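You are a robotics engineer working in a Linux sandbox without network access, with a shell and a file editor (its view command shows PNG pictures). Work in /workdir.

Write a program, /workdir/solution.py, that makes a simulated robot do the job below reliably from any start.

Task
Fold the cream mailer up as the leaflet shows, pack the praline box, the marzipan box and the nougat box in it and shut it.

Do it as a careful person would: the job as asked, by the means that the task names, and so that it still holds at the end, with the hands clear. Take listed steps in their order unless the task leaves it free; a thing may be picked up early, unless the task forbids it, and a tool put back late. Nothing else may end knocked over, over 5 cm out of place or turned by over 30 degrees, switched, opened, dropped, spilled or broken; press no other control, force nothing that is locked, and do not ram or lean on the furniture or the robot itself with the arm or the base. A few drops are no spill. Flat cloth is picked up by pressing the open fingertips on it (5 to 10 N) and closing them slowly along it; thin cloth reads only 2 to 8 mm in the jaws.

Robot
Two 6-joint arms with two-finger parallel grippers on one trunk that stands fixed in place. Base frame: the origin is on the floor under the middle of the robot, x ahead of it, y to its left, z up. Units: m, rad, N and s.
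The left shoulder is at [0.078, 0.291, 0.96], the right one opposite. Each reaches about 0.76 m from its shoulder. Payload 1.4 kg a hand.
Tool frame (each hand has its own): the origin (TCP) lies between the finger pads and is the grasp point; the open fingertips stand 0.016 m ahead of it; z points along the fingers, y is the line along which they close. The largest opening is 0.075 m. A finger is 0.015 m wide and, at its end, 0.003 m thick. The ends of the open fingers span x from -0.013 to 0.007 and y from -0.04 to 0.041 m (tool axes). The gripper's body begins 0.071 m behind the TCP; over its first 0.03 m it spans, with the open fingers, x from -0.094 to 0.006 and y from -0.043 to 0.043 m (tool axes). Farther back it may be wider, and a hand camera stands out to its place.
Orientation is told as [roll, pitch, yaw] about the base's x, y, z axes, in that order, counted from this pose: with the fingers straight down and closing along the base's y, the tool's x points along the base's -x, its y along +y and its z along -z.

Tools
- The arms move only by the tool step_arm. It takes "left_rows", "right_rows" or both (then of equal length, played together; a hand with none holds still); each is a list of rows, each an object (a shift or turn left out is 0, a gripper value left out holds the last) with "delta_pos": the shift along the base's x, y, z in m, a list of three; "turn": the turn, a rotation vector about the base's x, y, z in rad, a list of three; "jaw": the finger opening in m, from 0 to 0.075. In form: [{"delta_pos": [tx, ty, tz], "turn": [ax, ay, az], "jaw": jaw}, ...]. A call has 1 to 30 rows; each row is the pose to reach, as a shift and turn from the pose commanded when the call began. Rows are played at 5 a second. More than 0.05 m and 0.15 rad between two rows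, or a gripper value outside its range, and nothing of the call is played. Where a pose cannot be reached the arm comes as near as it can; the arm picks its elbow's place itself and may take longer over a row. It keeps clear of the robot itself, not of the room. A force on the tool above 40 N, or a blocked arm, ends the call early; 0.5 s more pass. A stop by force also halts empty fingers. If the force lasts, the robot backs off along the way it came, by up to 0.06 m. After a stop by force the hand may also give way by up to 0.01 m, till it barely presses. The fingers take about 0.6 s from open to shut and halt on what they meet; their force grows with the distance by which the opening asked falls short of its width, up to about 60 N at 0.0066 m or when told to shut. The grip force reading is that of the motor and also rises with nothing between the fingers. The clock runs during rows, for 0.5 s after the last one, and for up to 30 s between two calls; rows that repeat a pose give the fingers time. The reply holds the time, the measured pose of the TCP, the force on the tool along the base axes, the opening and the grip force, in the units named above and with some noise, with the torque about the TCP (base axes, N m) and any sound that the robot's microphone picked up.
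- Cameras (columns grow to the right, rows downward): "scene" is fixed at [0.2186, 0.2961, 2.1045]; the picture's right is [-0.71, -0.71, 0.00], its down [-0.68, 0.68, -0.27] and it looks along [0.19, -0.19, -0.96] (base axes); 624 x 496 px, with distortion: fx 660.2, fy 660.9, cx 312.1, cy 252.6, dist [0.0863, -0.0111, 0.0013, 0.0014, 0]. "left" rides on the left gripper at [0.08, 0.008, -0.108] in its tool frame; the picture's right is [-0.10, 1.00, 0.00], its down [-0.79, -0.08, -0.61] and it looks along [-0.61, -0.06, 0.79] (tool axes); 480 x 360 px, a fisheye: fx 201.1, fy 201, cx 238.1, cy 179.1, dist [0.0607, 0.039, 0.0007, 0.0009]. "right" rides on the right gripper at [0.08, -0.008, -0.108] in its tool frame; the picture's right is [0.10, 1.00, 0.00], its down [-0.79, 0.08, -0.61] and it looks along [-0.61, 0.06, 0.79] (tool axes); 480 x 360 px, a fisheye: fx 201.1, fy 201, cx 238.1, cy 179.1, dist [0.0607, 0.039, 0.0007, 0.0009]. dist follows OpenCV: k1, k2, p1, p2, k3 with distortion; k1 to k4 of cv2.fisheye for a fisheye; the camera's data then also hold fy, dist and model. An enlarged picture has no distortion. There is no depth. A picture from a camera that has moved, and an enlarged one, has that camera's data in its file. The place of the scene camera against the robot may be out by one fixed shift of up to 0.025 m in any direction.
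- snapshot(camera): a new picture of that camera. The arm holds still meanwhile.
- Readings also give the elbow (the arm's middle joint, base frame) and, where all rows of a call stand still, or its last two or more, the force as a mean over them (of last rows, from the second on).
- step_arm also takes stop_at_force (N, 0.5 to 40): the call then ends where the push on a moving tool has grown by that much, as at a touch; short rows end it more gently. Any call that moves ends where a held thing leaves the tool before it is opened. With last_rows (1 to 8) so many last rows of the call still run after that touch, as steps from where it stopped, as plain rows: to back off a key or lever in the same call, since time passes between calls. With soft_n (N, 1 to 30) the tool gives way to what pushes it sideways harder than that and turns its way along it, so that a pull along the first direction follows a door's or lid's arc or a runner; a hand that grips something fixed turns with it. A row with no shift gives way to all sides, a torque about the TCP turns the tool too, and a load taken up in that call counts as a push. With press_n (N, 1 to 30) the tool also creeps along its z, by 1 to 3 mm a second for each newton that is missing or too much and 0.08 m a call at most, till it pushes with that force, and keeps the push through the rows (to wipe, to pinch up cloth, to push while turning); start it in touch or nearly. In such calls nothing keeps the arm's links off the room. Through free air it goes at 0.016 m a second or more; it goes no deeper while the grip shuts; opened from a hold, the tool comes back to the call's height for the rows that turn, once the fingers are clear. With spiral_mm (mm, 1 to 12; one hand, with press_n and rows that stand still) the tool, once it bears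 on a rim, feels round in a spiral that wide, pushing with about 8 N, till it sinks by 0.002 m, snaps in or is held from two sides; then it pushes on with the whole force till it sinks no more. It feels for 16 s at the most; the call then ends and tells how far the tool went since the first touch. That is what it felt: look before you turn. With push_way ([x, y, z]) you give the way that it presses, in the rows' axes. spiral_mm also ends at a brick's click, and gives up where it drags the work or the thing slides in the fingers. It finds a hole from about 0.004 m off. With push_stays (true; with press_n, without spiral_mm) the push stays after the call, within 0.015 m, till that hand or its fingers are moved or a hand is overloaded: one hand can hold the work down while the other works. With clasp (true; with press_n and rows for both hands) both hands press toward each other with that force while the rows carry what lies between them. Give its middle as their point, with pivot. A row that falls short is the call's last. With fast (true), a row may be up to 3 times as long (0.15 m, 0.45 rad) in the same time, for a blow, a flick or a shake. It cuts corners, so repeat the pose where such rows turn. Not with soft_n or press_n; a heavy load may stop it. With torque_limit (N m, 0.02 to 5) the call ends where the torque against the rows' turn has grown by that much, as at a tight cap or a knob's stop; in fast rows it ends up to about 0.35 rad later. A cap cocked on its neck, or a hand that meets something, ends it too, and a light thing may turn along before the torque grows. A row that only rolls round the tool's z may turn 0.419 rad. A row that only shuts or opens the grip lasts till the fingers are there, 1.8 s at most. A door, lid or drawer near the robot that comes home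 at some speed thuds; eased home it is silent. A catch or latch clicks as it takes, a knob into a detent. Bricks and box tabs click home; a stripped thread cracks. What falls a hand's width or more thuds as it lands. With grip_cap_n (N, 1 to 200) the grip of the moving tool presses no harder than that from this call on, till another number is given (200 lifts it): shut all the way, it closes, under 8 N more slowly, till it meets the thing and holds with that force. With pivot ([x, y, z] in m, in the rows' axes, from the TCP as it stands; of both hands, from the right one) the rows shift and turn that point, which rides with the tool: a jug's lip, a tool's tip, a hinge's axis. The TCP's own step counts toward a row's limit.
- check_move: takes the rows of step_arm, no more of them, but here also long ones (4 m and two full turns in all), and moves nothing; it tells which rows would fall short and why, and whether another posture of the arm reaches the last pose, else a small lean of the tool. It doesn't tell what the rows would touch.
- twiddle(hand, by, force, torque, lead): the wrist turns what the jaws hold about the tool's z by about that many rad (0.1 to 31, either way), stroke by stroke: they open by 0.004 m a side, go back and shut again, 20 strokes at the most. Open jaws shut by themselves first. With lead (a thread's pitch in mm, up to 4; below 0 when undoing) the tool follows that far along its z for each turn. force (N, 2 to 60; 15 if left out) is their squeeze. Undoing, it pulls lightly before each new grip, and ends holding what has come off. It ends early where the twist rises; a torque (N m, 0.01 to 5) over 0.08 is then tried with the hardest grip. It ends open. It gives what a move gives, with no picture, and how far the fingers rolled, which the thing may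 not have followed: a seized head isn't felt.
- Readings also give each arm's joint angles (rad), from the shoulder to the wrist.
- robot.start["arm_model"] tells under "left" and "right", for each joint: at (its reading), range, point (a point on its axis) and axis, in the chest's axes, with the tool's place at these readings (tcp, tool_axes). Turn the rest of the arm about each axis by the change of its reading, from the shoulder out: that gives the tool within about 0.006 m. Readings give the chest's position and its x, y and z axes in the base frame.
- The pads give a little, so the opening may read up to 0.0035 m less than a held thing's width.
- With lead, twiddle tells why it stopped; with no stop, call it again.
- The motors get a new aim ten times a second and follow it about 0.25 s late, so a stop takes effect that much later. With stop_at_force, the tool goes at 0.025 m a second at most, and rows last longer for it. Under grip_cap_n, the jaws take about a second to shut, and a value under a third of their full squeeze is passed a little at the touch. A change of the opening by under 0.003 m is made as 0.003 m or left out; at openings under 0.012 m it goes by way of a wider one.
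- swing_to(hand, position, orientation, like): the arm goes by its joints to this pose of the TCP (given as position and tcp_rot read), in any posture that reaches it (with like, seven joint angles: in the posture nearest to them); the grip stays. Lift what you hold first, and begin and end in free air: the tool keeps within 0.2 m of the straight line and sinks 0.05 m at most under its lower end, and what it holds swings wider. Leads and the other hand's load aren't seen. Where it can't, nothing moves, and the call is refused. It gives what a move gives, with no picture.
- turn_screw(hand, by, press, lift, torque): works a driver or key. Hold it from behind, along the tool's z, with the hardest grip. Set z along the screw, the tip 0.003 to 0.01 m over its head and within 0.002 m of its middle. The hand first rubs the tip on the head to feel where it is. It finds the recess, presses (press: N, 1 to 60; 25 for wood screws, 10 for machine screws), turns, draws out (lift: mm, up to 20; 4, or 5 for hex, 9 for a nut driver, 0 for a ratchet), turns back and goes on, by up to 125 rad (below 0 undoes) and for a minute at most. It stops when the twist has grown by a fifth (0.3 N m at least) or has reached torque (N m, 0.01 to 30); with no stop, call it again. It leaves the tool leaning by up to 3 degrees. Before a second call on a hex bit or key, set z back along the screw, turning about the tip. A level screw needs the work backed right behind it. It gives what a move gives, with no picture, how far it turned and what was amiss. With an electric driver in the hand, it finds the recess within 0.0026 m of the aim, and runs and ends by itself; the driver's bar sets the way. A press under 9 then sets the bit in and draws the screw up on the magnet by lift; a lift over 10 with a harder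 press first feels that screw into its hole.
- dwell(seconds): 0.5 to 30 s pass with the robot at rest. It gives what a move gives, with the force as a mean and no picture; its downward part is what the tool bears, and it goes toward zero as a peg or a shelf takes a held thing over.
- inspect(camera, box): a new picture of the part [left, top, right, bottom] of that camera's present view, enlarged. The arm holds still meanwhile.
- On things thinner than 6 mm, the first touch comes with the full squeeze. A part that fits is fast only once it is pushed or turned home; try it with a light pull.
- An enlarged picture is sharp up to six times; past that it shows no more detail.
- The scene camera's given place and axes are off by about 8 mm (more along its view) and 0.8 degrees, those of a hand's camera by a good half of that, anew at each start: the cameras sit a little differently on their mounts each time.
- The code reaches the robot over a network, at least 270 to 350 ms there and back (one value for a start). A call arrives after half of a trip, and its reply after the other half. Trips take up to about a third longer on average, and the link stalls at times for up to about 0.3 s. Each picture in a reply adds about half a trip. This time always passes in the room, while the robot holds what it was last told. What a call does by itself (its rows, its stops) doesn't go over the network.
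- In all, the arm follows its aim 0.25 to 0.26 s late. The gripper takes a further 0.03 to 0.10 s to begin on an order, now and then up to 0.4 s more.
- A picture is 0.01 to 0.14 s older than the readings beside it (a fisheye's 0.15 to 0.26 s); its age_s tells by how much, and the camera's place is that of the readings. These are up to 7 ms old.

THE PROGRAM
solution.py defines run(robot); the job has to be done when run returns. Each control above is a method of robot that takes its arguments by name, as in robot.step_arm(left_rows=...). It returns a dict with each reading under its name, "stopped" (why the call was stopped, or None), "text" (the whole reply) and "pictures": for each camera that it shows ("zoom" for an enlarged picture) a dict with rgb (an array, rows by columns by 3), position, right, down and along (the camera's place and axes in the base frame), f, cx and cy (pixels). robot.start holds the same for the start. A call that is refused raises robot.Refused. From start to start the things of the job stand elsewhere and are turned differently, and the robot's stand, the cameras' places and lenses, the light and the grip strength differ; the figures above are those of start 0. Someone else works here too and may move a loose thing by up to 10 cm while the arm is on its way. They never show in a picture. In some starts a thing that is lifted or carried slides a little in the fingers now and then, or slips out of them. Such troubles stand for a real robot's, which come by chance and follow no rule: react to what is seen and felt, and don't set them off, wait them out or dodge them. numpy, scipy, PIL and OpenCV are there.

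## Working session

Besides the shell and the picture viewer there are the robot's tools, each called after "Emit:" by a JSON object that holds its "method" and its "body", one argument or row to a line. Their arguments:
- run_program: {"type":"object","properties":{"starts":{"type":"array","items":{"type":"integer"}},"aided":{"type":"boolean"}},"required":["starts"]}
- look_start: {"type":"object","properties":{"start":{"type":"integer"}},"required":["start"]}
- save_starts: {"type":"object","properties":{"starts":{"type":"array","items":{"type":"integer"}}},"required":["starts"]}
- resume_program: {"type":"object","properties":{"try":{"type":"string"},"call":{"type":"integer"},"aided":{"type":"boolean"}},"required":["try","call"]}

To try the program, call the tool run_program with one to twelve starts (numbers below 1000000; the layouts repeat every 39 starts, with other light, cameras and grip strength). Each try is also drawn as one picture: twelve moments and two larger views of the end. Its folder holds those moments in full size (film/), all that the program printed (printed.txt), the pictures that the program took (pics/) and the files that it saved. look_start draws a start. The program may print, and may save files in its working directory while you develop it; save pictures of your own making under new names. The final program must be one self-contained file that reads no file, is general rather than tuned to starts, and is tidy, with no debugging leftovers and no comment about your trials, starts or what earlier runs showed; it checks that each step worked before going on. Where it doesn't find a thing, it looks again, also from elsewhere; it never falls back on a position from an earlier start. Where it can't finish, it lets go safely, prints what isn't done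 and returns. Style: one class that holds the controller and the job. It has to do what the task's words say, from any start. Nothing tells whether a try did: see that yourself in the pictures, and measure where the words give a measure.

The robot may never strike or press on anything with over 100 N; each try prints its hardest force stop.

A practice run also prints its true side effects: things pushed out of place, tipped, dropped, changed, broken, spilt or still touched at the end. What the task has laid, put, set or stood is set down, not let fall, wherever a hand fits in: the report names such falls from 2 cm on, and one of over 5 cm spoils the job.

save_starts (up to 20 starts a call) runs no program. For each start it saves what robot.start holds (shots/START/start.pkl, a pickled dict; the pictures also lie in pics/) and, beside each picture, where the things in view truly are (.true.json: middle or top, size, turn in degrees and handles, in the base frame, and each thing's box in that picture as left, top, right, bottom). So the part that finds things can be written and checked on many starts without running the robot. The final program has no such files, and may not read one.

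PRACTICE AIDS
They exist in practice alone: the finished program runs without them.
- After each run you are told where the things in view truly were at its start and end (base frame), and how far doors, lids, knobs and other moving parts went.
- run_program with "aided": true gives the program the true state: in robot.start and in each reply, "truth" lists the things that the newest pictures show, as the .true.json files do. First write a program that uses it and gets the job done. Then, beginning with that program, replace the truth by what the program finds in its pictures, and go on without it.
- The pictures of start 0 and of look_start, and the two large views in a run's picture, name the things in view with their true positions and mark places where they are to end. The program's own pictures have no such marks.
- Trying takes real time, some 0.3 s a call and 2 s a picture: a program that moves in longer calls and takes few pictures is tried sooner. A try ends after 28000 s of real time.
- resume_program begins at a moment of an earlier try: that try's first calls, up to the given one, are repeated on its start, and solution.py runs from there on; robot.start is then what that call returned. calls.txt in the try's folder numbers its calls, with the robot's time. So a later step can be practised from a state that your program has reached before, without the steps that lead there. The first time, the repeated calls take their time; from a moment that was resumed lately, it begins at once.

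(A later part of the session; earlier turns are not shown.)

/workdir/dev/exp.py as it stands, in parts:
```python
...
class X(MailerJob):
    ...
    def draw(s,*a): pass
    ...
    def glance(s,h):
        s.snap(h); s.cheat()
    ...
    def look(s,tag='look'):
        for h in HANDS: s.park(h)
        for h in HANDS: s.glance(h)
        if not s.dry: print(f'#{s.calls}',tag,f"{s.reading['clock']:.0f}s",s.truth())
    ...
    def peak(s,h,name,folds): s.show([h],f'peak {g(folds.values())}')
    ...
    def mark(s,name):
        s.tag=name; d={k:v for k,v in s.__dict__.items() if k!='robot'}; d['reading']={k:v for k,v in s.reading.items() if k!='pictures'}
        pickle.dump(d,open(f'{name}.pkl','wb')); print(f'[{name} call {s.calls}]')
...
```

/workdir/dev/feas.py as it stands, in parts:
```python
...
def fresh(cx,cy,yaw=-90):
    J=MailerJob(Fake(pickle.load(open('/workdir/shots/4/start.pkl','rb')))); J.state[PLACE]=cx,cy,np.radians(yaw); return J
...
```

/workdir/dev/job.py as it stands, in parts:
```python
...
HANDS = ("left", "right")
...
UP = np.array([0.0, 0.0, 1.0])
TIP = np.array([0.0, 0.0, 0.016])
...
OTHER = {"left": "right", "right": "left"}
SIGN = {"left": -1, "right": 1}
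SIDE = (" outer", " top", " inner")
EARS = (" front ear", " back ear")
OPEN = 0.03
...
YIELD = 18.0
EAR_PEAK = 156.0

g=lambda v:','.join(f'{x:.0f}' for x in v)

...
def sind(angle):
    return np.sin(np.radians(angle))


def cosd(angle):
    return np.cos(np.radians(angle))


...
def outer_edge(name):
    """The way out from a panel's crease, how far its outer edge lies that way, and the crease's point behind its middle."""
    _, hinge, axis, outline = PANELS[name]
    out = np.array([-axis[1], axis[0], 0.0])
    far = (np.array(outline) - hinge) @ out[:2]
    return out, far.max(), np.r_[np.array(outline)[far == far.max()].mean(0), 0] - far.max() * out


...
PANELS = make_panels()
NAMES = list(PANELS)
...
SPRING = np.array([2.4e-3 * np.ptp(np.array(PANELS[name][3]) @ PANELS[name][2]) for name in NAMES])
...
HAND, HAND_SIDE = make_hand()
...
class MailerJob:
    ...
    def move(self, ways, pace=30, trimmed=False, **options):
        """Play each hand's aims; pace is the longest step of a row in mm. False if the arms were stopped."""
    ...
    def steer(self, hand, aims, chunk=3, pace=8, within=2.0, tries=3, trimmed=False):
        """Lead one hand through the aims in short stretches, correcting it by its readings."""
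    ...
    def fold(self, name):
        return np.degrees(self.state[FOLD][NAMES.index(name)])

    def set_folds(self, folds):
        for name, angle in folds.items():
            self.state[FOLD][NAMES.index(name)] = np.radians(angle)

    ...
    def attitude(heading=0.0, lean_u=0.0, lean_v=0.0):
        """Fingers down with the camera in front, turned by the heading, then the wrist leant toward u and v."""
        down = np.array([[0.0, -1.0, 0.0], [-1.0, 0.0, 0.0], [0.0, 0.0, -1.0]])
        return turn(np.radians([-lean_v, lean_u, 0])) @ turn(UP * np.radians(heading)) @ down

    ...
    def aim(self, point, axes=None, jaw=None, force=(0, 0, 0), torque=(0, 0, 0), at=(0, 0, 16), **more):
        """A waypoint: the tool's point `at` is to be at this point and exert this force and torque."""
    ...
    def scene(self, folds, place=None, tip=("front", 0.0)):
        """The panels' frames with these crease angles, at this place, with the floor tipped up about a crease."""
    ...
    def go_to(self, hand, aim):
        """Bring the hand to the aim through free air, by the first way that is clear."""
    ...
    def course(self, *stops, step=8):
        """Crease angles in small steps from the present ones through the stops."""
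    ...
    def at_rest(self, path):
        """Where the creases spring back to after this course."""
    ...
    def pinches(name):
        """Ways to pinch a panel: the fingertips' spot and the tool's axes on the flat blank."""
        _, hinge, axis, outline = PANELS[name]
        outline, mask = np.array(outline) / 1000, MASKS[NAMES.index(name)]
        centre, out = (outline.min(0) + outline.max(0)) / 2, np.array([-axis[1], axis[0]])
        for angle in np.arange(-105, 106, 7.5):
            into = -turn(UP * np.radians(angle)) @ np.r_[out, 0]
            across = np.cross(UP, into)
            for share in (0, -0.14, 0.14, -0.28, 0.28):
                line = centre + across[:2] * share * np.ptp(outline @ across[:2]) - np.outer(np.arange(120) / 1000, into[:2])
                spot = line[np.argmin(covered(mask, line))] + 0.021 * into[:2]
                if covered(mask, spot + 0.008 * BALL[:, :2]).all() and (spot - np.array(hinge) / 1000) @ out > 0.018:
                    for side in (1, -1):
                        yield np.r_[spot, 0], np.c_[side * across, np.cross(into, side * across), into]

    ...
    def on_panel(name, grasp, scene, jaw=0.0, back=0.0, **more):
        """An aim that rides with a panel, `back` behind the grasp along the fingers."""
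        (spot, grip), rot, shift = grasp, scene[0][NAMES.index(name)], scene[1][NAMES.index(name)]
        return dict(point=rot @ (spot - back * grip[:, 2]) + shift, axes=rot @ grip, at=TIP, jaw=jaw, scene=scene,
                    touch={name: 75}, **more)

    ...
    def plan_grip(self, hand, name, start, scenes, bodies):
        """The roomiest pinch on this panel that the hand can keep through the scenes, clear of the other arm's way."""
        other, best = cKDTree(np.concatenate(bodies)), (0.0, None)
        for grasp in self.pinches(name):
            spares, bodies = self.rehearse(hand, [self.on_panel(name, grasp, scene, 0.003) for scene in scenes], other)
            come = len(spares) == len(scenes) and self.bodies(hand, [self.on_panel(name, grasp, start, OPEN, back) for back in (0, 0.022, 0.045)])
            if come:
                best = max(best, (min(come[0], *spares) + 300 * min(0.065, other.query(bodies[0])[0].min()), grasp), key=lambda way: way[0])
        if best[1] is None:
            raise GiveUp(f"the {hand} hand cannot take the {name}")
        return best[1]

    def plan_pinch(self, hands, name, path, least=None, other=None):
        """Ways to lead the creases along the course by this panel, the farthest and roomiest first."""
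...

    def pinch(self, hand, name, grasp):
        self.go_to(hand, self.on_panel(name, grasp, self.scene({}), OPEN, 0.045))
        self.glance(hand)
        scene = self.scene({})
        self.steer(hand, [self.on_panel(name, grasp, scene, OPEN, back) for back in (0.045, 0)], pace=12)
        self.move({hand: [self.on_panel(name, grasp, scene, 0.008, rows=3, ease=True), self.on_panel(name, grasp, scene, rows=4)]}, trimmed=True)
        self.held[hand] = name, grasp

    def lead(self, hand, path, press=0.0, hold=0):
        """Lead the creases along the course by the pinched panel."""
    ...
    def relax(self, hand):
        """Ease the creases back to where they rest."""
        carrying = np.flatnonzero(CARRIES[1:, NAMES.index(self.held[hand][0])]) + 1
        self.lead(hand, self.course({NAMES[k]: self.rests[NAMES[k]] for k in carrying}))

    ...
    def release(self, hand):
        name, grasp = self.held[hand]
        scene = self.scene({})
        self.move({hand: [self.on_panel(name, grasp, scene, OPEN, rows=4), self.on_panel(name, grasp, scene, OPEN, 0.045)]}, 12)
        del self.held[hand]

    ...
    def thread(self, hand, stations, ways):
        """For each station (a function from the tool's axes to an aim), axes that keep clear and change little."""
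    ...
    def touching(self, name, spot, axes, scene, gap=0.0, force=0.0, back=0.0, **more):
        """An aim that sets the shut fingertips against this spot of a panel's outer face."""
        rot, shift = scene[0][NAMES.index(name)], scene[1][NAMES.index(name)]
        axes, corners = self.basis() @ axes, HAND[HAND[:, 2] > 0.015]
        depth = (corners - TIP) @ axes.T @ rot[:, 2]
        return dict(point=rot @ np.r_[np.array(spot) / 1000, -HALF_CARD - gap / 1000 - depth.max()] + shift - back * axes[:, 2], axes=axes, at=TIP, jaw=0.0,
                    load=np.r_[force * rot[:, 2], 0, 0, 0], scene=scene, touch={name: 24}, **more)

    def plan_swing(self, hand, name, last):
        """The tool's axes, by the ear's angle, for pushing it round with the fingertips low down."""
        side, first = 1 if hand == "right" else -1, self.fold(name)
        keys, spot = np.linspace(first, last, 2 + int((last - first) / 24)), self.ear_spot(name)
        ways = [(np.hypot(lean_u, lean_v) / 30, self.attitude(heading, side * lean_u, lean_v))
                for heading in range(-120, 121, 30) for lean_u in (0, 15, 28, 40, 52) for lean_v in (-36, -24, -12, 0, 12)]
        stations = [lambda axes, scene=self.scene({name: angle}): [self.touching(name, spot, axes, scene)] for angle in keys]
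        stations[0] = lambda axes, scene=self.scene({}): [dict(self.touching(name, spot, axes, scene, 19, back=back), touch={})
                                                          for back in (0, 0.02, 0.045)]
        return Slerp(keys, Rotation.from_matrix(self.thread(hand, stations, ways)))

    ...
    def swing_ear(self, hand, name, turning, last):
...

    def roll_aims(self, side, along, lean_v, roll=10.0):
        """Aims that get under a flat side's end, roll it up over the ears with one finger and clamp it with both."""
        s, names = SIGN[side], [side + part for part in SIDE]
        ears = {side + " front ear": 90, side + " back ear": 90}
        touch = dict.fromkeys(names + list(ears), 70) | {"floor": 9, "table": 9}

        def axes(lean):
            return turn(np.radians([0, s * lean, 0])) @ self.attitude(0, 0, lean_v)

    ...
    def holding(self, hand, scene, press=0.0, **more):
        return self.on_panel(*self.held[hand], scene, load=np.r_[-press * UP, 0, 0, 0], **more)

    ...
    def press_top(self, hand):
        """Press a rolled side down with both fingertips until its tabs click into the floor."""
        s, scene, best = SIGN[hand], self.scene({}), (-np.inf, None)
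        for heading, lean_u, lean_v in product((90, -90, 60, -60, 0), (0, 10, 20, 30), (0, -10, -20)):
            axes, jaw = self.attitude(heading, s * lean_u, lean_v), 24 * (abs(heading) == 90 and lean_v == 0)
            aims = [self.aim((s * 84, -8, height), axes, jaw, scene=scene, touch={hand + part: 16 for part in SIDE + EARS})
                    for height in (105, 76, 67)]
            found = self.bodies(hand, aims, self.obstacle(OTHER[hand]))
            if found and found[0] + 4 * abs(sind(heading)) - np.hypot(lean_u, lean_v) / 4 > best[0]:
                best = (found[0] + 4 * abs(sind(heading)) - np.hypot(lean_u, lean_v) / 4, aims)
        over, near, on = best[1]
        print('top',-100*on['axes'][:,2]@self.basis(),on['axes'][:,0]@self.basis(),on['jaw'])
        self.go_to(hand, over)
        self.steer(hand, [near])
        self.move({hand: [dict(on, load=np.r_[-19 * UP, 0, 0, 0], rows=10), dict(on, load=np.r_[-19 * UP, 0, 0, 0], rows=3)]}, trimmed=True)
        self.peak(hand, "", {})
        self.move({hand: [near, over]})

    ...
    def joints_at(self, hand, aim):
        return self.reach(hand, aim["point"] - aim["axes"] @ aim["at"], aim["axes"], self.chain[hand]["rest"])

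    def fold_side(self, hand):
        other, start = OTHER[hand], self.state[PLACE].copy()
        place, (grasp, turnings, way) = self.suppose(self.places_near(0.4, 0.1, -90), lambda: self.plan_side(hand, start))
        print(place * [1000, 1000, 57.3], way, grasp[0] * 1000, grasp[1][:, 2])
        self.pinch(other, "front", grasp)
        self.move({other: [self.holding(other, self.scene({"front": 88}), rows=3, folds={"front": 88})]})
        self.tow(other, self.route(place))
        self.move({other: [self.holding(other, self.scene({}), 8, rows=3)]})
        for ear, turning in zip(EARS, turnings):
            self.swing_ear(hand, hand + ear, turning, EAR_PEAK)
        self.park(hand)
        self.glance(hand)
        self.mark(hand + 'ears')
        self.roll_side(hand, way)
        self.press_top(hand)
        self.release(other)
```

Emit:
{"method": "resume_program", "body": {
  "try": "047_start12",
  "call": 234,
  "aided": true
}}

```text
start 12: the program ran to its end; ended at 785 s after 60 calls; force stops 0; side effects: none; picture: runs/048_start12/film.png
truly, at the start (base frame, m): cream mailer middle [0.421, 0.167, 0.721], turned -84.0 degrees; praline box middle [0.623, -0.085, 0.739], turned -102.0 degrees; cream mailer inside top [0.425, 0.168, 0.723], turned -84.0 degrees; marzipan box middle [0.607, -0.161, 0.738], turned -102.0 degrees; nougat box middle [0.59, -0.237, 0.738], turned -102.0 degrees; cream mailer front wall middle [0.336, 0.158, 0.721], turned to 0.0 degrees (shut 90.0, open 0.0); cream mailer right front ear middle [0.348, 0.05, 0.721], turned to -0.0 degrees (shut 90.0, open 0.0); cream mailer right outer wall middle [0.433, 0.048, 0.721], turned to -0.0 degrees (shut 90.0, open 0.0); cream mailer left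 front ear middle [0.326, 0.267, 0.721], turned to -0.0 degrees (shut 90.0, open 0.0); cream mailer right wall top middle [0.437, 0.013, 0.721], turned to 0.0 degrees (shut 90.0, open 0.0); cream mailer right inner wall middle [0.441, -0.021, 0.721], turned to 0.0 degrees (shut 90.0, open 0.0); cream mailer left outer wall middle [0.408, 0.287, 0.721], turned to -0.0 degrees (shut 90.0, open 0.0); cream mailer back wall middle [0.506, 0.176, 0.721], turned to -0.0 degrees (shut 90.0, open 0.0); cream mailer right back ear middle [0.516, 0.068, 0.721], turned to 0.0 degrees (shut 90.0, open 0.0); cream mailer left wall top middle [0.405, 0.321, 0.721], turned to 0.0 degrees (shut 90.0, open 0.0); cream mailer left back ear middle [0.493, 0.284, 0.721], turned to 0.0 degrees (shut 90.0, open 0.0)
truly, at the end (base frame, m): cream mailer middle [0.374, 0.134, 0.721], turned -90.0 degrees; praline box middle [0.623, -0.085, 0.739], turned -102.0 degrees; cream mailer inside top [0.378, 0.134, 0.723], turned -90.0 degrees; marzipan box middle [0.607, -0.161, 0.738], turned -102.0 degrees; nougat box middle [0.59, -0.237, 0.738], turned -102.0 degrees; cream mailer right wall top middle [0.374, 0.048, 0.784], turned to 92.8 degrees (shut 90.0, open 0.0); cream mailer left wall top middle [0.375, 0.219, 0.785], turned to 81.6 degrees (shut 90.0, open 0.0); cream mailer right front ear middle [0.343, 0.049, 0.752], turned to 89.5 degrees (shut 90.0, open 0.0); cream mailer right outer wall middle [0.374, 0.045, 0.753], turned to 89.6 degrees (shut 90.0, open 0.0); cream mailer left outer wall middle [0.375, 0.222, 0.753], turned to 89.6 degrees (shut 90.0, open 0.0); cream mailer right lid wing middle [0.456, 0.033, 0.83], turned to 1.4 degrees (shut 90.0, open 0.0); cream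 mailer right inner wall middle [0.374, 0.052, 0.753], turned to 86.6 degrees (shut 90.0, open 0.0); cream mailer left inner wall middle [0.375, 0.215, 0.755], turned to 97.7 degrees (shut 90.0, open 0.0); cream mailer left lid wing middle [0.457, 0.234, 0.83], turned to 0.0 degrees (shut 90.0, open 0.0); cream mailer right back ear middle [0.405, 0.048, 0.752], turned to 89.5 degrees (shut 90.0, open 0.0); cream mailer front wall middle [0.32, 0.134, 0.753], turned to 89.0 degrees (shut 90.0, open 0.0)
truly, parts that move: cream mailer front wall turns from 90 (shut) to 0 (open) degrees: 0 at the start, 0 to 89 on the way, 89 at the end; cream mailer right front ear turns from 90 (shut) to 0 (open) degrees: -0 at the start, -0 to 89.5 on the way, 89.5 at the end; cream mailer right outer wall turns from 90 (shut) to 0 (open) degrees: -0 at the start, -0 to 90.4 on the way, 89.6 at the end; cream mailer left front ear turns from 90 (shut) to 0 (open) degrees: -0 at the start, -10.7 to 152.9 on the way, 89.5 at the end; cream mailer right wall top turns from 90 (shut) to 0 (open) degrees: 0 at the start, 0 to 94 on the way, 92.8 at the end; cream mailer right inner wall turns from 90 (shut) to 0 (open) degrees: 0 at the start, 0 to 108.4 on the way, 86.6 at the end; cream mailer left outer wall turns from 90 (shut) to 0 (open) degrees: -0 at the start, -0 to 90.4 on the way, 89.6 at the end; cream mailer back wall turns from 90 (shut) to 0 (open) degrees: -0 at the start, -0 to 89.2 on the way, 89.2 at the end
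0.] (-15, -15) [  26.2 -106.     0. ] [-0.8  0.6  0. ]
left front ear ['-47,-20,86/88,-5', '-46,-39,80/88,-10', '-46,-39,80/88,-10', '-46,-39,80/88,-10', '-47,-20,86/88,-5', '-47,20,86/88,5', '-47,20,86/88,5', '-47,20,86/88,5']
#256 peak 156 670s l=-50,-34,19 e=-0,-1,-1 r=1 F=1.9,-0.9,-1.2 w=0   | 373,136,-90 FW=88 RFE=90 ROW=90 LFE=153 RWT=93 RIW=86 BW=88 RBE=90 LBE=-37 L=-31?
left back ear ['-79,-0,62/0,-100', '-78,18,60/-39,-89', '-78,18,60/-39,-89', '-78,18,60/-9,-98', '-64,0,77/38,-87', '-47,-0,88/76,-50', '-47,0,88/88,-0', '-47,-0,88/88,-0', '-64,-0,77/66,50', '-64,-0,77/66,50']
#269 peak 156 709s l=-51,32,18 e=-0,1,-1 r=0 F=1.1,0.7,-0.4 w=0   | 372,136,-90 FW=88 RFE=90 ROW=90 LFE=83 RWT=93 RIW=86 BW=88 RBE=90? LBE=159 L=-31?
[leftears call 272]
#275 peak  728s l=-229,-15,41 e=-1,-0,1 r=0 F=0.9,0.7,-1.0 w=0   | 372,133,-90 tilt10 FW=88 RFE=90 ROW=90 LFE=83 RWT=93 RIW=86 BW=88 RBE=90 LBE=87? L=-31?
#279 peak 90,44,13 742s l=-50,-17,95 e=0,-2,0 r=1 F=2.1,1.0,-3.5 w=55   | 373,132,-91 FW=89 RFE=90 ROW=90 LFE=90 RWT=93 RIW=86 LOW=90 BW=88? RBE=90 LWT=45 LBE=90 LIW=13 L=-31?
#280 peak 90,88,72 746s l=-65,-16,23 e=-1,-1,-0 r=0 F=-1.3,0.3,-2.3 w=35   | 373,132,-91 FW=89 RFE=90 ROW=90 LFE=89 RWT=93 RIW=86 LOW=89 BW=88? RBE=90 LWT=98 LBE=89 LIW=62 L=-31?
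#281 peak  748s l=-85,-15,22 e=-0,-0,9 r=1 F=0.9,2.8,-11.3 w=8   | 374,134,-90 FW=88 RFE=90 ROW=90 LFE=90 RWT=93 RIW=86 LOW=90 BW=88? RBE=90 LWT=73 LBE=90 LIW=108 L=-31?
#282 peak  751s l=-85,-15,21 e=-0,-0,10 r=1 F=1.2,3.4,-19.5 w=8   | 374,134,-90 FW=88 RFE=90 ROW=90 LFE=90 RWT=93 RIW=86 LOW=90 BW=88? RBE=90 LWT=73 LBE=90 LIW=108 L=-31?
#283 peak  752s l=-85,-15,22 e=0,0,10 r=1 F=0.9,3.2,-12.6 w=8   | 374,134,-90 FW=88 RFE=90 ROW=90 LFE=90 RWT=93 RIW=86 LOW=90 BW=88? RBE=90 LWT=73 LBE=90 LIW=108 L=-31?
#284 peak  755s l=-82,-14,13 e=0,1,1 r=0 F=0.1,0.4,-2.0 w=28   | 374,134,-90 FW=88 RFE=90 ROW=90 LFE=90 RWT=93 RIW=86 LOW=90 BW=88? RBE=90 LWT=76 LBE=90 LIW=104 L=-31?
#285 peak  757s l=-83,-41,83 e=-1,-1,-2 r=0 F=-0.0,-0.3,1.3 w=28   | 374,134,-90 FW=88 RFE=90 ROW=90 LFE=90 RWT=93 RIW=86 LOW=90 BW=88? RBE=90 LWT=76 LBE=90 LIW=103 L=-31?
top [-17.4  -0.   98.5] [ 1.  -0.   0.2] 0.024
#288 peak  768s l=-89,-14,66 e=-5,-6,-1 r=1 F=1.1,0.4,-20.2 w=24  ['heard: click, click'] | 374,134,-90 FW=88 RFE=90 ROW=90 LFE=90 RWT=93 RIW=87 LOW=90 BW=88? RBE=90? LWT=82 LBE=90 LIW=98 L=-31?
#294 look 784s 374,134,-90 FW=89 RFE=90 ROW=90 LFE=90? RWT=93 RIW=87 LOW=90 BW=89? RBE=90 LWT=82 LBE=90? LIW=98 L=-31?
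[sides call 294]
```

```bash
cd /workdir
cat > /tmp/f2.py <<'EOF'
import sys; sys.path.insert(0,'/workdir/dev')
from feas import *
def erected(cx,cy,yaw=-90,**more):
    J=fresh(cx,cy,yaw); F={'front':89,'back':89,'lid':-31}|{h+p:90 for h in HANDS for p in SIDE+EARS}|more; J.set_folds(F); J.rests.update(F); return J
if __name__=='__main__':
  for cx,cy in ((.374,.134),(.36,.05)):
    J=erected(cx,cy)
    for stops in (({'lid':-20,'tuck':40},{'lid':-45,'tuck':100},{'lid':-60,'tuck':165}),({'lid':-31,'tuck':165},)):
      path=J.course(*stops,step=8)
      for h in HANDS:
        for k,(hand,gr,p,b,sc) in enumerate(J.plan_pinch([h],'tuck',path,least=12)):
            print(cx,cy,h,gr[0]*1000,gr[1][:,2],gr[1][:,0],p[-1], J.why(h,J.on_panel('tuck',gr,J.scene(path[min(len(p),len(path)-1)]),0.003)) if 0 else why(J,h,J.on_panel('tuck',gr,J.scene(path[min(len(p),len(path)-1)]),0.003)))
            if k>0: break
EOF
time python3 /tmp/f2.py
```

```text
0.374 0.134 right [ 53.6 257.2   0. ] [-0.9 -0.4  0. ] [ 0.4 -0.9  0. ] {'lid': np.float64(-51.666666666666664), 'tuck': np.float64(128.88888888888889)} joint3=-0 right wing@6,46,-60=4 lid@6,2,16=13
0.374 0.134 right [ 50.2 264.3   0. ] [-1.  -0.3  0. ] [ 0.3 -1.   0. ] {'lid': np.float64(-51.666666666666664), 'tuck': np.float64(128.88888888888889)} joint3=-1 right wing@6,46,-60=2 lid@6,2,16=18
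0.374 0.134 right [ 53.6 257.2   0. ] [-0.9 -0.4  0. ] [ 0.4 -0.9  0. ] {'lid': np.float64(-31.0), 'tuck': np.float64(110.0)} joint3=-99 lid@6,2,16=20 right wing@6,4,5=25
0.374 0.134 right [ 53.5 252.1   0. ] [-1.  -0.3  0. ] [ 0.3 -1.   0. ] {'lid': np.float64(-31.0), 'tuck': np.float64(110.0)} joint3=-4 right wing@6,46,-60=13 lid@6,2,16=15
0.36 0.05 right [ 54.6 241.8   0. ] [-0.9 -0.4  0. ] [ 0.4 -0.9  0. ] {'lid': np.float64(-50.0), 'tuck': np.float64(121.66666666666667)} joint3=-3 right wing@6,46,-60=1 lid@6,2,16=4
0.36 0.05 right [ 53.6 257.2   0. ] [-0.9 -0.4  0. ] [ 0.4 -0.9  0. ] {'lid': np.float64(-50.0), 'tuck': np.float64(121.66666666666667)} joint3=-99 right wing@6,46,-60=13 lid@6,2,16=16
0.36 0.05 right [ 54.6 241.8   0. ] [-0.9 -0.4  0. ] [ 0.4 -0.9  0. ] {'lid': np.float64(-31.0), 'tuck': np.float64(102.14285714285714)} joint3=-99 lid@6,2,16=8 right wing@6,5,-1=13
0.36 0.05 right [ 53.6 257.2   0. ] [-0.9 -0.4  0. ] [ 0.4 -0.9  0. ] {'lid': np.float64(-31.0), 'tuck': np.float64(102.14285714285714)} joint3=-99 lid@6,2,16=22 right wing@6,4,5=27
real	0m11.280s
user	0m11.247s
sys	0m0.124s
```

```bash
cd /workdir; python3 - <<'EOF'
s=open('dev/job.py').read()
a=s.index("    def plan_swing(self"); b=s.index("    def roll_aims(self")
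s=s[:a]+'''    def swung(self, name, angle, share=1.0):
        """The creases' angles while a flap is pushed round; a wing takes the lid with it a little."""
        return {name: angle} | ({"lid": self.rests["lid"] + share * LID_GIVE * cosd(angle)} if "wing" in name else {})

    def plan_swing(self, hand, name, last, other=None):
        """The tool's axes, by the flap's angle, for pushing it round its crease with the shut fingertips."""
        first, spot = self.fold(name), self.push_spot(hand, name)
        keys = np.linspace(first, last, 2 + int((last - first) / 24))
        ways = [(np.hypot(lean_u, lean_v) / 30, self.attitude(heading, SIGN[hand] * lean_u, lean_v))
                for heading in range(-120, 121, 30) for lean_u in (0, 15, 28, 40, 52, 66) for lean_v in (-54, -38, -24, -12, 0, 12)]
        stations = [lambda axes, scene=self.scene(self.swung(name, angle)): [self.touching(name, spot, axes, scene)] for angle in keys]
        stations[0] = lambda axes, scene=self.scene({}): [dict(self.touching(name, spot, axes, scene, 19, back=back), touch={})
                                                          for back in (0, 0.02, 0.045)]
        return Slerp(keys, Rotation.from_matrix(self.thread(hand, stations, ways)))

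    @staticmethod
    def push_spot(hand, name):
        u, v = {"front ear": (126, -71), "back ear": (126, 71), "wing": (123, 166), "tuck": (-30, 269)}[name.removeprefix(hand + " ")]
        return np.array([SIGN[hand] * u, v])

    def swing_aims(self, hand, name, turning, last):
        first, spot, rest = self.fold(name), self.push_spot(hand, name), self.at_rest([{name: last}])[name]
        push = SPRING[NAMES.index(name)] * np.radians(YIELD) / ((spot - PANELS[name][1]) @ outer_edge(name)[0][:2] / 1000)

        def at(angle, gap=0.0, share=0.0, back=0.0):
            axes, folds = turning(np.clip(angle, *turning.times[[0, -1]])).as_matrix(), self.swung(name, angle, share)
            return self.touching(name, spot, axes, self.scene(folds), gap, share * push, back, folds=folds, pace=9)

        work = [at(angle, 0, min(1, (angle - first) / YIELD)) for angle in np.linspace(first, last, 2 + int((last - first) / 11))]
        leave = [at(last + (rest - last) * part, 0, 1 - part) for part in np.linspace(0.2, 1, 5)] + [at(rest, 8), at(rest, 8, back=0.05)]
        return [at(first, 19, back=0.045), at(first, 19)], work, leave

    def swing_flap(self, hand, name, turning, last):
        print(name,[g(-100*R[:,2])+'/'+g(100*R[:2,0]) for R in turning(turning.times).as_matrix()])
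        self.go_to(hand, self.swing_aims(hand, name, turning, last)[0][0])
        self.glance(hand)
        come, work, leave = self.swing_aims(hand, name, turning, last)
        self.steer(hand, come)
        for i in range(0,len(work),8):
            self.steer(hand, work[i:i+8], chunk=4, trimmed=True, tries=3*(i+8>=len(work)))
            self.peak(hand, name, work[i:i+8][-1]['folds'])
        self.rests.update(self.at_rest([{name: last}]))
        self.move({hand: leave})

'''+s[b:]
s=s.replace("self.swing_ear(","self.swing_flap(").replace("EAR_PEAK = 156.0\n","EAR_PEAK = 156.0\nLID_GIVE = 9.0\n")
s=s.replace("aims = [self.aim((s * 84, -8, height)","aims = [self.aim((s * 81, -8, height)")
s+='''
    def plan_flap(self, hand, name, last, held, folds):
        """How this hand swings a flap of the lid while the other holds a panel and keeps these crease angles."""
        other, start, last_rows, state = OTHER[hand], self.scene({}), dict(self.last), self.state.copy()
        try:
            self.set_folds(folds)
            spot, scene = self.push_spot(hand, name), self.scene({})
            away = [self.touching(name, spot, self.attitude(0, SIGN[hand] * 40, -20), self.scene({name: angle})) for angle in (0, 90, last)]
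            grasp = self.plan_grip(other, held, start, [scene], [aim["point"] + (HAND - TIP) @ aim["axes"].T for aim in away])
            self.last[other] = dict(q=self.joints_at(other, self.on_panel(held, grasp, scene)), jaw=0.003)
            return grasp, self.plan_swing(hand, name, last)
        finally:
            self.last, self.state = last_rows, state

    def fold_tuck(self, hand, last, lid=-10):
        other = OTHER[hand]
        grasp, turning = self.plan_flap(hand, "tuck", last, other + " wing", {"lid": lid})
        print(grasp[0] * 1000, grasp[1][:, 2])
        self.pinch(other, other + " wing", grasp)
        self.lead(other, self.course({"lid": lid}), 8)
        self.swing_flap(hand, "tuck", turning, last)
        self.relax(other)
        self.release(other)

    def fold_wing(self, hand, last):
        other = OTHER[hand]
        grasp, turning = self.plan_flap(hand, hand + " wing", last, "front", {})
        print(grasp[0] * 1000, grasp[1][:, 2])
        self.pinch(other, "front", grasp)
        self.move({other: [self.holding(other, self.scene({}), 6, rows=3)]})
        self.swing_flap(hand, hand + " wing", turning, last)
        self.release(other)
'''
open('dev/job.py','w').write(s)
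EOF
cat > solution.py <<'EOF'
import sys, re; sys.path.insert(0,'/workdir/dev')
from exp import *
def run(robot):
    J=X(robot,('048',294)); A=J.attitude
    F={h+p:90 for h in HANDS for p in SIDE+EARS}|{'back':89,'front':89}; J.set_folds(F); J.rests.update(F)
    J.fold_tuck('right',165); J.look(); J.mark('tuck')
    J.fold_wing('right',160); J.look(); J.mark('rw')
    J.fold_wing('left',160); J.look(); J.mark('lw'); J.draw()
EOF
time python3 dev/dry.py 12
```

```text
Traceback (most recent call last):
  File "/workdir/dev/dry.py", line 90, in <module>
    runpy.run_path('/workdir/solution.py')['run'](F); print('dry time',round(F.clock))
    ~~~~~~~~~~~~~~~~~~~~~~~~~~~~~~~~~~~~~~~~~~~~~^^^
  File "/workdir/solution.py", line 6, in run
    J.fold_tuck('right',165); J.look(); J.mark('tuck')
    ~~~~~~~~~~~^^^^^^^^^^^^^
  File "/workdir/dev/job.py", line 1388, in fold_tuck
    grasp, turning = self.plan_flap(hand, "tuck", last, other + " wing", {"lid": lid})
                     ~~~~~~~~~~~~~~^^^^^^^^^^^^^^^^^^^^^^^^^^^^^^^^^^^^^^^^^^^^^^^^^^^
  File "/workdir/dev/job.py", line 1380, in plan_flap
    grasp = self.plan_grip(other, held, start, [scene], [aim["point"] + (HAND - TIP) @ aim["axes"].T for aim in away])
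  File "/workdir/dev/job.py", line 863, in plan_grip
    raise GiveUp(f"the {hand} hand cannot take the {name}")
job.GiveUp: the left hand cannot take the left wing

real	0m1.230s
user	0m1.192s
sys	0m0.156s
```

```bash
cd /workdir; cat > /tmp/f3.py <<'EOF'
import sys; sys.path.insert(0,'/tmp')
from f2 import *
from multiprocessing import Pool
def test(a):
    cx,cy,yaw=a; r=''
    for h,name,last,held,F,more in (('right','tuck',165,'left wing',{'lid':-10},{}),('left','tuck',165,'right wing',{'lid':-10},{}),('right','right wing',160,'front',{},{'tuck':95,'lid':-21}),('left','left wing',160,'front',{},{'tuck':95,'lid':-21})):
        J=erected(cx,cy,yaw,**more)
        try: J.plan_flap(h,name,last,held,F); r+='Y'
        except GiveUp as x: r+=str(x)[-1] if 'through' in str(x) else '-'
    return r
if __name__=='__main__':
  ys=eval(sys.argv[1])
  with Pool(2) as p:
    for yaw in eval(sys.argv[2]):
        for cx in (.33,.375):
            print(yaw,cx,dict(zip(ys,p.map(test,[(cx,cy,yaw) for cy in ys]))),flush=True)
EOF
time python3 /tmp/f3.py "(-.02,.05,.134,.2)" "(-90,)"
```

```text
-90 0.33 {-0.02: 'YYYY', 0.05: 'YYYY', 0.134: '-YYY', 0.2: '-YYY'}
-90 0.375 {-0.02: 'YYYY', 0.05: '-YYY', 0.134: '-YYY', 0.2: '-YYY'}
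real	1m1.018s
user	1m56.076s
sys	0m0.120s
```

```bash
cd /workdir; sed -i "s/J.fold_tuck('right',165)/J.fold_tuck('left',165)/" solution.py; time python3 dev/dry.py 12
```

```text
[115.3 174.9   0. ] [-0.9 -0.5  0. ]
tuck ['-0,-21,98/87,-49', '-0,-21,98/87,-49', '-0,-21,98/87,-49', '-0,-21,98/87,-49', '-0,-21,98/87,-49', '-0,-21,98/87,-49', '-0,-21,98/87,-49', '-0,-41,91/87,-46']
[tuck] 60s
[ -26.2 -106.     0. ] [0.8 0.6 0. ]
right wing ['91,0,41/-35,-50', '91,0,41/-35,-50', '91,0,41/-35,-50', '78,-18,60/-58,-57', '62,-37,69/-74,-58', '62,-37,69/-74,-58', '62,-37,69/-74,-58', '60,-57,57/-78,-58']
[rw] 111s
[  26.2 -106.     0. ] [-0.8  0.6  0. ]
left wing ['-91,-16,39/41,-58', '-91,-16,39/41,-58', '-91,-16,39/41,-58', '-78,-18,60/58,-57', '-62,-37,69/74,-58', '-62,-37,69/74,-58', '-62,-37,69/74,-58', '-60,-57,57/78,-58']
[lw] 160s
dry time 160
real	0m20.417s
user	0m20.512s
sys	0m0.084s
```

Emit:
{"method": "resume_program", "body": {
  "try": "048_start12",
  "call": 294,
  "aided": true
}}

```text
start 12: the program crashed; ended at 859 s after 27 calls; force stops 0; side effects: none; picture: runs/049_start12/film.png
truly, at the start (base frame, m): cream mailer middle [0.421, 0.167, 0.721], turned -84.0 degrees; praline box middle [0.623, -0.085, 0.739], turned -102.0 degrees; cream mailer inside top [0.425, 0.168, 0.723], turned -84.0 degrees; marzipan box middle [0.607, -0.161, 0.738], turned -102.0 degrees; nougat box middle [0.59, -0.237, 0.738], turned -102.0 degrees; cream mailer front wall middle [0.336, 0.158, 0.721], turned to 0.0 degrees (shut 90.0, open 0.0); cream mailer right front ear middle [0.348, 0.05, 0.721], turned to -0.0 degrees (shut 90.0, open 0.0); cream mailer right outer wall middle [0.433, 0.048, 0.721], turned to -0.0 degrees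 (shut 90.0, open 0.0); cream mailer left front ear middle [0.326, 0.267, 0.721], turned to -0.0 degrees (shut 90.0, open 0.0); cream mailer right wall top middle [0.437, 0.013, 0.721], turned to 0.0 degrees (shut 90.0, open 0.0); cream mailer right inner wall middle [0.441, -0.021, 0.721], turned to 0.0 degrees (shut 90.0, open 0.0); cream mailer left outer wall middle [0.408, 0.287, 0.721], turned to -0.0 degrees (shut 90.0, open 0.0); cream mailer back wall middle [0.506, 0.176, 0.721], turned to -0.0 degrees (shut 90.0, open 0.0); cream mailer right back ear middle [0.516, 0.068, 0.721], turned to 0.0 degrees (shut 90.0, open 0.0); cream mailer left wall top middle [0.405, 0.321, 0.721], turned to 0.0 degrees (shut 90.0, open 0.0); cream mailer left back ear middle [0.493, 0.284, 0.721], turned to 0.0 degrees (shut 90.0, open 0.0)
truly, at the end (base frame, m): cream mailer middle [0.348, 0.072, 0.721], turned -17.0 degrees; praline box middle [0.623, -0.085, 0.739], turned -102.0 degrees; cream mailer inside top [0.349, 0.076, 0.723], turned -17.0 degrees; marzipan box middle [0.607, -0.161, 0.738], turned -102.0 degrees; nougat box middle [0.59, -0.237, 0.738], turned -102.0 degrees; cream mailer front wall middle [0.332, 0.02, 0.753], turned to 89.4 degrees (shut 90.0, open 0.0); cream mailer right wall top middle [0.429, 0.048, 0.784], turned to 92.7 degrees (shut 90.0, open 0.0); cream mailer right inner wall middle [0.426, 0.049, 0.753], turned to 86.6 degrees (shut 90.0, open 0.0); cream mailer right outer wall middle [0.432, 0.047, 0.753], turned to 89.6 degrees (shut 90.0, open 0.0); cream mailer left lid wing middle [0.273, 0.172, 0.833], turned to 0.0 degrees (shut 90.0, open 0.0); cream mailer tuck flap middle [0.375, 0.166, 0.909], turned to 12.3 degrees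 (shut 90.0, open 0.0); cream mailer lid middle [0.369, 0.143, 0.833], turned to -21.9 degrees (shut 90.0, open 0.0); cream mailer left wall top middle [0.266, 0.097, 0.785], turned to 81.6 degrees (shut 90.0, open 0.0); cream mailer left inner wall middle [0.27, 0.096, 0.755], turned to 97.7 degrees (shut 90.0, open 0.0); cream mailer right lid wing middle [0.462, 0.109, 0.836], turned to 16.0 degrees (shut 90.0, open 0.0); cream mailer left outer wall middle [0.263, 0.098, 0.753], turned to 89.6 degrees (shut 90.0, open 0.0)
truly, parts that move: cream mailer front wall turns from 90 (shut) to 0 (open) degrees: 0 at the start, 0 to 89.4 on the way, 89.4 at the end; cream mailer right front ear turns from 90 (shut) to 0 (open) degrees: -0 at the start, -0 to -0 on the way, -0 at the end; cream mailer right outer wall turns from 90 (shut) to 0 (open) degrees: -0 at the start, -0 to 89.6 on the way, 89.6 at the end; cream mailer left front ear turns from 90 (shut) to 0 (open) degrees: -0 at the start, -10.6 to 152.9 on the way, 89.5 at the end; cream mailer right wall top turns from 90 (shut) to 0 (open) degrees: 0 at the start, 0 to 92.9 on the way, 92.7 at the end; cream mailer right inner wall turns from 90 (shut) to 0 (open) degrees: 0 at the start, 0 to 86.6 on the way, 86.6 at the end; cream mailer left outer wall turns from 90 (shut) to 0 (open) degrees: -0 at the start, -0 to 90.4 on the way, 89.6 at the end; cream mailer back wall turns from 90 (shut) to 0 (open) degrees: -0 at the start, -0 to 90 on the way, 90 at the end
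[115.3 174.9   0. ] [-0.9 -0.5  0. ]
tuck ['-0,-21,98/87,-49', '-0,-21,98/87,-49', '-0,-21,98/87,-49', '-0,-21,98/87,-49', '-0,-21,98/87,-49', '-0,-21,98/87,-49', '-0,-21,98/87,-49', '-0,-41,91/87,-46']
#310 peak 72 828s l=31,51,206 e=1,18,12 r=4 F=-0.3,-4.1,-2.7 w=0   | 362,125,-80 tilt2 FW=89 RFE=90? ROW=90 LFE=90? RWT=93 RIW=87 LOW=90? BW=90 RBE=90? LWT=82 LBE=90? LIW=98 L=-9 RLW=10 TF=32
#312 peak 155 833s l=34,49,138 e=4,8,7 r=2 F=0.3,0.2,-0.5 w=0   | 330,63,-38 tilt7 FW=89 RFE=90? ROW=90 LFE=90? RWT=93 RIW=87 LOW=90? BW=90 RBE=90? LWT=82 LBE=90? LIW=98 L=-4 RLW=53 TF=14
#314 peak 165 836s l=30,50,126 e=-0,2,1 r=1 F=0.1,-0.9,0.3 w=0   | 330,60,-36 tilt7 FW=89 RFE=90? ROW=90 LFE=90? RWT=93 RIW=87 LOW=90? BW=90 RBE=90? LWT=82 LBE=90? LIW=98 L=-4 RLW=55 TF=14
#321 look 858s 348,72,-17 FW=89 RFE=90? ROW=90 LFE=90? RWT=93 RIW=87 LOW=90 BW=90? RBE=90? LWT=82 LBE=90? LIW=98 L=-22 RLW=16 TF=12
[tuck call 321]
Traceback (most recent call last):
  File "solution.py", line 7, in run
    J.fold_wing('right',160); J.look(); J.mark('rw')
    ~~~~~~~~~~~^^^^^^^^^^^^^
  File "/workdir/dev/job.py", line 1398, in fold_wing
    grasp, turning = self.plan_flap(hand, hand + " wing", last, "front", {})
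                     ~~~~~~~~~~~~~~^^^^^^^^^^^^^^^^^^^^^^^^^^^^^^^^^^^^^^^^^
  File "/workdir/dev/job.py", line 1382, in plan_flap
    return grasp, self.plan_swing(hand, name, last)
                  ~~~~~~~~~~~~~~~^^^^^^^^^^^^^^^^^^
  File "/workdir/dev/job.py", line 1230, in plan_swing
    return Slerp(keys, Rotation.from_matrix(self.thread(hand, stations, ways)))
                                            ~~~~~~~~~~~^^^^^^^^^^^^^^^^^^^^^^
  File "/workdir/dev/job.py", line 1203, in thread
    raise GiveUp(f"the {hand} hand finds no way through {len(links)}")
job.GiveUp: the right hand finds no way through 1
```

```bash
cd /workdir; python3 - <<'EOF'
s=open('dev/job.py').read()
s=s.replace('''        """Ways to pinch a panel: the fingertips' spot and the tool's axes on the flat blank."""
''','''        """Ways to pinch a panel: the fingertips' spot and the tool's axes on the flat blank."""
        if name == "lid":
            for s, angle, v, side in product((1, -1), (15, 25, 35, 45, 55), (0.178, 0.185), (1, -1)):
                into = -np.array([s * cosd(angle), sind(angle), 0])
                across = side * np.cross(UP, into)
                yield np.array([s * 0.063, v, 0]), np.c_[across, np.cross(into, across), into]
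            return
''')
s=s.replace('''                    touch={name: 75}, **more)''','''                    touch=dict.fromkeys([name] + [side + " wing" for side in HANDS if name == "lid"], 72), **more)''')
a=s.index("    def plan_flap(self"); 
s=s[:a]+'''    def plan_flap(self, hand, name, last, held, folds):
        """How this hand swings a flap of the lid while the other holds a panel and keeps these crease angles."""
        other, start, last_rows, state = OTHER[hand], self.scene({}), dict(self.last), self.state.copy()
        try:
            self.set_folds(folds)
            scenes = [self.scene({name: angle}) for angle in (0, 90, last)]
            away = [self.touching(name, self.push_spot(hand, name), self.attitude(0, SIGN[hand] * 40, -20), scene) for scene in scenes]
            grasp = self.plan_grip(other, held, start, scenes[::-1], [aim["point"] + (HAND - TIP) @ aim["axes"].T for aim in away])
            self.last[other] = dict(q=self.joints_at(other, self.on_panel(held, grasp, scenes[0])), jaw=0.003)
            return grasp, self.plan_swing(hand, name, last)
        finally:
            self.last, self.state = last_rows, state

    def fold_tuck(self, hand, last, lid=-10):
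        other = OTHER[hand]
        grasp, turning = self.plan_flap(hand, "tuck", last, "lid", {"lid": lid})
        print(grasp[0] * 1000, grasp[1][:, 2])
        self.pinch(other, "lid", grasp)
        self.lead(other, self.course({"lid": lid}), 4)
        self.swing_flap(hand, "tuck", turning, last)
        self.relax(other)
        self.release(other)

    def fold_wing(self, hand, last):
        other = OTHER[hand]
        grasp, turning = self.plan_flap(hand, hand + " wing", last, "front", {})
        print(grasp[0] * 1000, grasp[1][:, 2])
        self.pinch(other, "front", grasp)
        self.move({other: [self.holding(other, self.scene({}), 6, rows=3)]})
        self.swing_flap(hand, hand + " wing", turning, last)
        self.release(other)
'''
s=s.replace('"tuck": (-30, 269)','"tuck": (0, 269)')
s=s.replace("self.go_to(hand, self.on_panel(name, grasp, self.scene({}), OPEN, 0.045))","self.go_to(hand, self.on_panel(name, grasp, self.scene({}), OPEN, self.clear_of(name)))")
s=s.replace("for back in (0.045, 0)], pace=12)","for back in (self.clear_of(name), 0)], pace=12)")
s=s.replace("self.on_panel(name, grasp, scene, OPEN, 0.045)]}, 12)","self.on_panel(name, grasp, scene, OPEN, self.clear_of(name))]}, 12)")
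s=s.replace("start, OPEN, back) for back in (0, 0.022, 0.045)])","start, OPEN, back) for back in (0, 0.022, self.clear_of(name))])")
s=s.replace('''    def pinch(self, hand''','''    @staticmethod
    def clear_of(name):
        """How far behind a pinch the fingers are clear of the card."""
        return 0.085 if name == "lid" else 0.045

    def pinch(self, hand''')
open('dev/job.py','w').write(s)
EOF
sed -i "s/J.fold_tuck('left',165)/J.fold_tuck('left',157)/" solution.py; time python3 dev/dry.py 12
```

```text
Traceback (most recent call last):
  File "/workdir/dev/dry.py", line 90, in <module>
    runpy.run_path('/workdir/solution.py')['run'](F); print('dry time',round(F.clock))
    ~~~~~~~~~~~~~~~~~~~~~~~~~~~~~~~~~~~~~~~~~~~~~^^^
  File "/workdir/solution.py", line 6, in run
    J.fold_tuck('left',157); J.look(); J.mark('tuck')
    ~~~~~~~~~~~^^^^^^^^^^^^
  File "/workdir/dev/job.py", line 1399, in fold_tuck
    grasp, turning = self.plan_flap(hand, "tuck", last, "lid", {"lid": lid})
                     ~~~~~~~~~~~~~~^^^^^^^^^^^^^^^^^^^^^^^^^^^^^^^^^^^^^^^^^
  File "/workdir/dev/job.py", line 1391, in plan_flap
    grasp = self.plan_grip(other, held, start, scenes[::-1], [aim["point"] + (HAND - TIP) @ aim["axes"].T for aim in away])
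  File "/workdir/dev/job.py", line 869, in plan_grip
    raise GiveUp(f"the {hand} hand cannot take the {name}")
job.GiveUp: the right hand cannot take the lid

real	0m0.650s
user	0m0.686s
sys	0m0.101s
```

```bash
cd /workdir; cat > /tmp/f4.py <<'EOF'
import sys; sys.path.insert(0,'/tmp')
from f2 import *
J=erected(.374,.134)
for gr in J.pinches('lid'):
    if gr[0][0]<0 or gr[1][0,0]>0 and 0: continue
    print(g(gr[0]*1000),g(gr[1][:,2]*100),g(gr[1][:,0]*100),'|',why(J,'right',J.on_panel('lid',gr,J.scene({'lid':-10,'tuck':157}),.003)),'|',why(J,'right',J.on_panel('lid',gr,J.scene({}),.03,0.0)))
EOF
python3 /tmp/f4.py
```

```text
63,178,0 -97,-26,-0 26,-97,0 | tuck@-22,5,-1=-4 right wing@6,0,-60=0 joint4=22 | right wing@6,0,-60=0 joint4=12 tuck@-34,0,-15=13
63,178,0 -97,-26,-0 -26,97,-0 | joint5=-99 tuck@6,2,16=-3 right wing@6,31,-60=1 | joint5=-99 right wing@-9,31,-60=2 right outer@-22,-5,-1=12
63,185,0 -97,-26,-0 26,-97,0 | tuck@-22,5,-1=-3 right wing@6,0,-60=0 joint4=21 | right wing@6,0,-60=0 tuck@-28,0,-8=11 joint4=12
63,185,0 -97,-26,-0 -26,97,-0 | joint5=-99 tuck@-0,2,16=-3 right wing@-9,15,-60=4 | joint5=-99 right wing@-9,31,-60=2 right outer@-28,-6,-8=17
63,178,0 -91,-42,-0 42,-91,0 | tuck@-22,5,-1=-5 right wing@6,0,-60=2 joint4=28 | right wing@6,0,-60=2 tuck@-34,0,-15=10 joint4=16
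63,178,0 -91,-42,-0 -42,91,-0 | joint5=-99 tuck@6,0,16=-5 right wing@-9,15,-60=1 | joint5=-99 right wing@-9,15,-60=-0 tuck@6,8,-15=22
63,185,0 -91,-42,-0 42,-91,0 | tuck@-28,0,-8=-4 right wing@6,0,-60=8 joint4=28 | right wing@6,0,-60=8 tuck@-28,0,-8=10 joint4=16
63,185,0 -91,-42,-0 -42,91,-0 | joint5=-99 tuck@-0,-2,16=-5 right wing@-23,15,-60=6 | joint5=-99 right wing@-23,15,-60=5 tuck@6,8,-15=17
63,178,0 -82,-57,-0 57,-82,0 | tuck@-22,5,-1=-5 right wing@6,0,-60=11 lid@-23,0,-60=32 | tuck@-34,0,-15=10 right wing@6,0,-60=11 joint4=23
63,178,0 -82,-57,-0 -57,82,-0 | joint5=-99 tuck@6,-4,5=-5 right wing@-23,0,-60=3 | joint5=-99 right wing@-23,0,-60=3 tuck@6,0,-15=17
63,185,0 -82,-57,-0 57,-82,0 | tuck@-12,5,-1=-4 right wing@6,0,-60=18 lid@-23,0,-60=36 | tuck@-41,0,-23=10 right wing@6,0,-60=18 joint4=23
63,185,0 -82,-57,-0 -57,82,-0 | joint5=-99 tuck@6,0,5=-5 right wing@-23,0,-60=8 | joint5=-99 right wing@-23,0,-60=8 tuck@6,0,-15=11
63,178,0 -71,-71,-0 71,-71,0 | tuck@-26,0,-15=-5 right wing@6,0,-60=19 lid@-23,0,-60=28 | joint3=-99 tuck@-41,0,-23=-1 right wing@6,-15,-60=8
63,178,0 -71,-71,-0 -71,71,-0 | joint5=-99 tuck@6,-5,-1=-5 right wing@-38,0,-60=8 | joint5=-99 right wing@-38,0,-60=8 tuck@6,0,-23=15
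63,185,0 -71,-71,-0 71,-71,0 | tuck@-12,5,-1=-5 right wing@6,0,-60=25 lid@-23,0,-60=34 | joint3=-99 tuck@-41,-12,-23=1 right wing@6,-15,-60=13
63,185,0 -71,-71,-0 -71,71,-0 | joint5=-99 tuck@6,-4,5=-5 right wing@-38,0,-60=13 | joint5=-99 tuck@6,0,-15=12 right wing@-38,0,-60=13
63,178,0 -57,-82,-0 82,-57,0 | tuck@-11,6,-8=-5 right wing@6,0,-60=25 lid@-9,0,-60=25 | joint3=-99 tuck@-61,-19,-42=-4 right wing@6,-31,-60=4
63,178,0 -57,-82,-0 -82,57,-0 | joint5=-99 tuck@6,-6,-8=-4 right wing@-38,0,-60=16 | joint5=-99 tuck@6,0,-23=13 right wing@-38,0,-60=16
63,185,0 -57,-82,-0 82,-57,0 | tuck@-12,5,-1=-5 joint3=29 lid@-9,0,-60=31 | joint3=-99 tuck@-61,-19,-42=-3 right wing@6,-31,-60=9
63,185,0 -57,-82,-0 -82,57,-0 | joint5=-99 tuck@6,-5,-1=-4 right wing@-52,0,-60=20 | joint2=-99 tuck@6,0,-23=-1 right wing@-52,-15,-60=13
```

```bash
cd /workdir; sed -i 's/product((1, -1), (15, 25, 35, 45, 55), (0.178, 0.185), (1, -1))/product((1, -1), (0, 8, 16, 24), (0.145, 0.153, 0.161, 0.169), (1, -1))/; s/np.array(\[s \* 0.063, v, 0\])/np.array([s * 0.066, v, 0])/' dev/job.py; python3 /tmp/f4.py | grep -v joint5=-99
```

```text
66,145,0 -100,-0,-0 0,-100,0 | table@103,-22,-97=-17 joint3=3 right wing@-52,0,-60=4 | table@103,-22,-97=-15 right wing@-52,0,-60=4 joint3=7
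66,153,0 -100,-0,-0 0,-100,0 | table@103,-22,-97=-9 right wing@-38,0,-60=4 joint3=4 | table@103,-22,-97=-8 right wing@-38,0,-60=4 joint3=9
66,161,0 -100,-0,-0 0,-100,0 | table@103,-22,-97=-2 right wing@-38,0,-60=4 joint3=6 | table@103,-22,-97=-1 right wing@-38,0,-60=4 joint3=11
66,169,0 -100,-0,-0 0,-100,0 | right wing@-23,0,-60=4 tuck@-17,4,5=5 table@103,-22,-97=6 | right wing@-23,0,-60=4 table@103,-22,-97=6 joint3=13
66,145,0 -99,-14,-0 14,-99,0 | right wing@-38,0,-60=-2 table@103,-22,-97=-1 tuck@-22,5,-1=12 | right wing@-38,0,-60=-2 table@103,-22,-97=-1 joint4=13
66,153,0 -99,-14,-0 14,-99,0 | right wing@-38,0,-60=-0 table@103,-22,-97=7 tuck@-22,5,-1=8 | right wing@-38,0,-60=-0 table@103,-22,-97=6 joint4=13
66,161,0 -99,-14,-0 14,-99,0 | right wing@-23,0,-60=0 tuck@-22,5,-1=6 table@103,-22,-97=15 | right wing@-23,0,-60=0 joint4=13 table@103,-22,-97=13
66,169,0 -99,-14,-0 14,-99,0 | right wing@-23,0,-60=2 tuck@-22,5,-1=3 joint4=19 | right wing@-23,0,-60=2 joint4=13 table@103,-22,-97=20
66,145,0 -96,-28,-0 28,-96,0 | right wing@-23,0,-60=-5 tuck@-28,6,-8=8 back@6,0,16=16 | right wing@-23,0,-60=-5 joint4=13 table@103,-22,-97=15
66,153,0 -96,-28,-0 28,-96,0 | right wing@-23,0,-60=-5 tuck@-28,6,-8=5 joint4=22 | right wing@-23,0,-60=-5 joint4=13 table@103,-22,-97=22
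66,161,0 -96,-28,-0 28,-96,0 | right wing@-9,0,-60=-1 tuck@-22,5,-1=3 joint4=22 | right wing@-9,0,-60=-1 joint4=13 tuck@-41,0,-23=20
66,169,0 -96,-28,-0 28,-96,0 | right wing@-9,0,-60=-1 tuck@-22,5,-1=0 joint4=22 | right wing@-9,0,-60=-1 joint4=12 tuck@-34,0,-15=17
66,145,0 -91,-41,-0 41,-91,0 | right wing@-23,0,-60=-5 tuck@-34,8,-15=3 back@6,0,16=16 | right wing@-23,0,-60=-5 joint4=16 tuck@-92,0,-53=18
66,153,0 -91,-41,-0 41,-91,0 | right wing@-9,0,-60=-5 tuck@-28,6,-8=2 back@6,2,16=24 | right wing@-9,0,-60=-5 joint4=16 tuck@-49,0,-32=18
66,161,0 -91,-41,-0 41,-91,0 | right wing@-9,0,-60=-3 tuck@-28,6,-8=-1 joint4=27 | right wing@-9,0,-60=-3 tuck@-41,0,-23=15 joint4=16
66,169,0 -91,-41,-0 41,-91,0 | tuck@-28,6,-8=-2 right wing@6,0,-60=0 joint4=27 | right wing@6,0,-60=0 tuck@-34,0,-15=13 joint4=16
```

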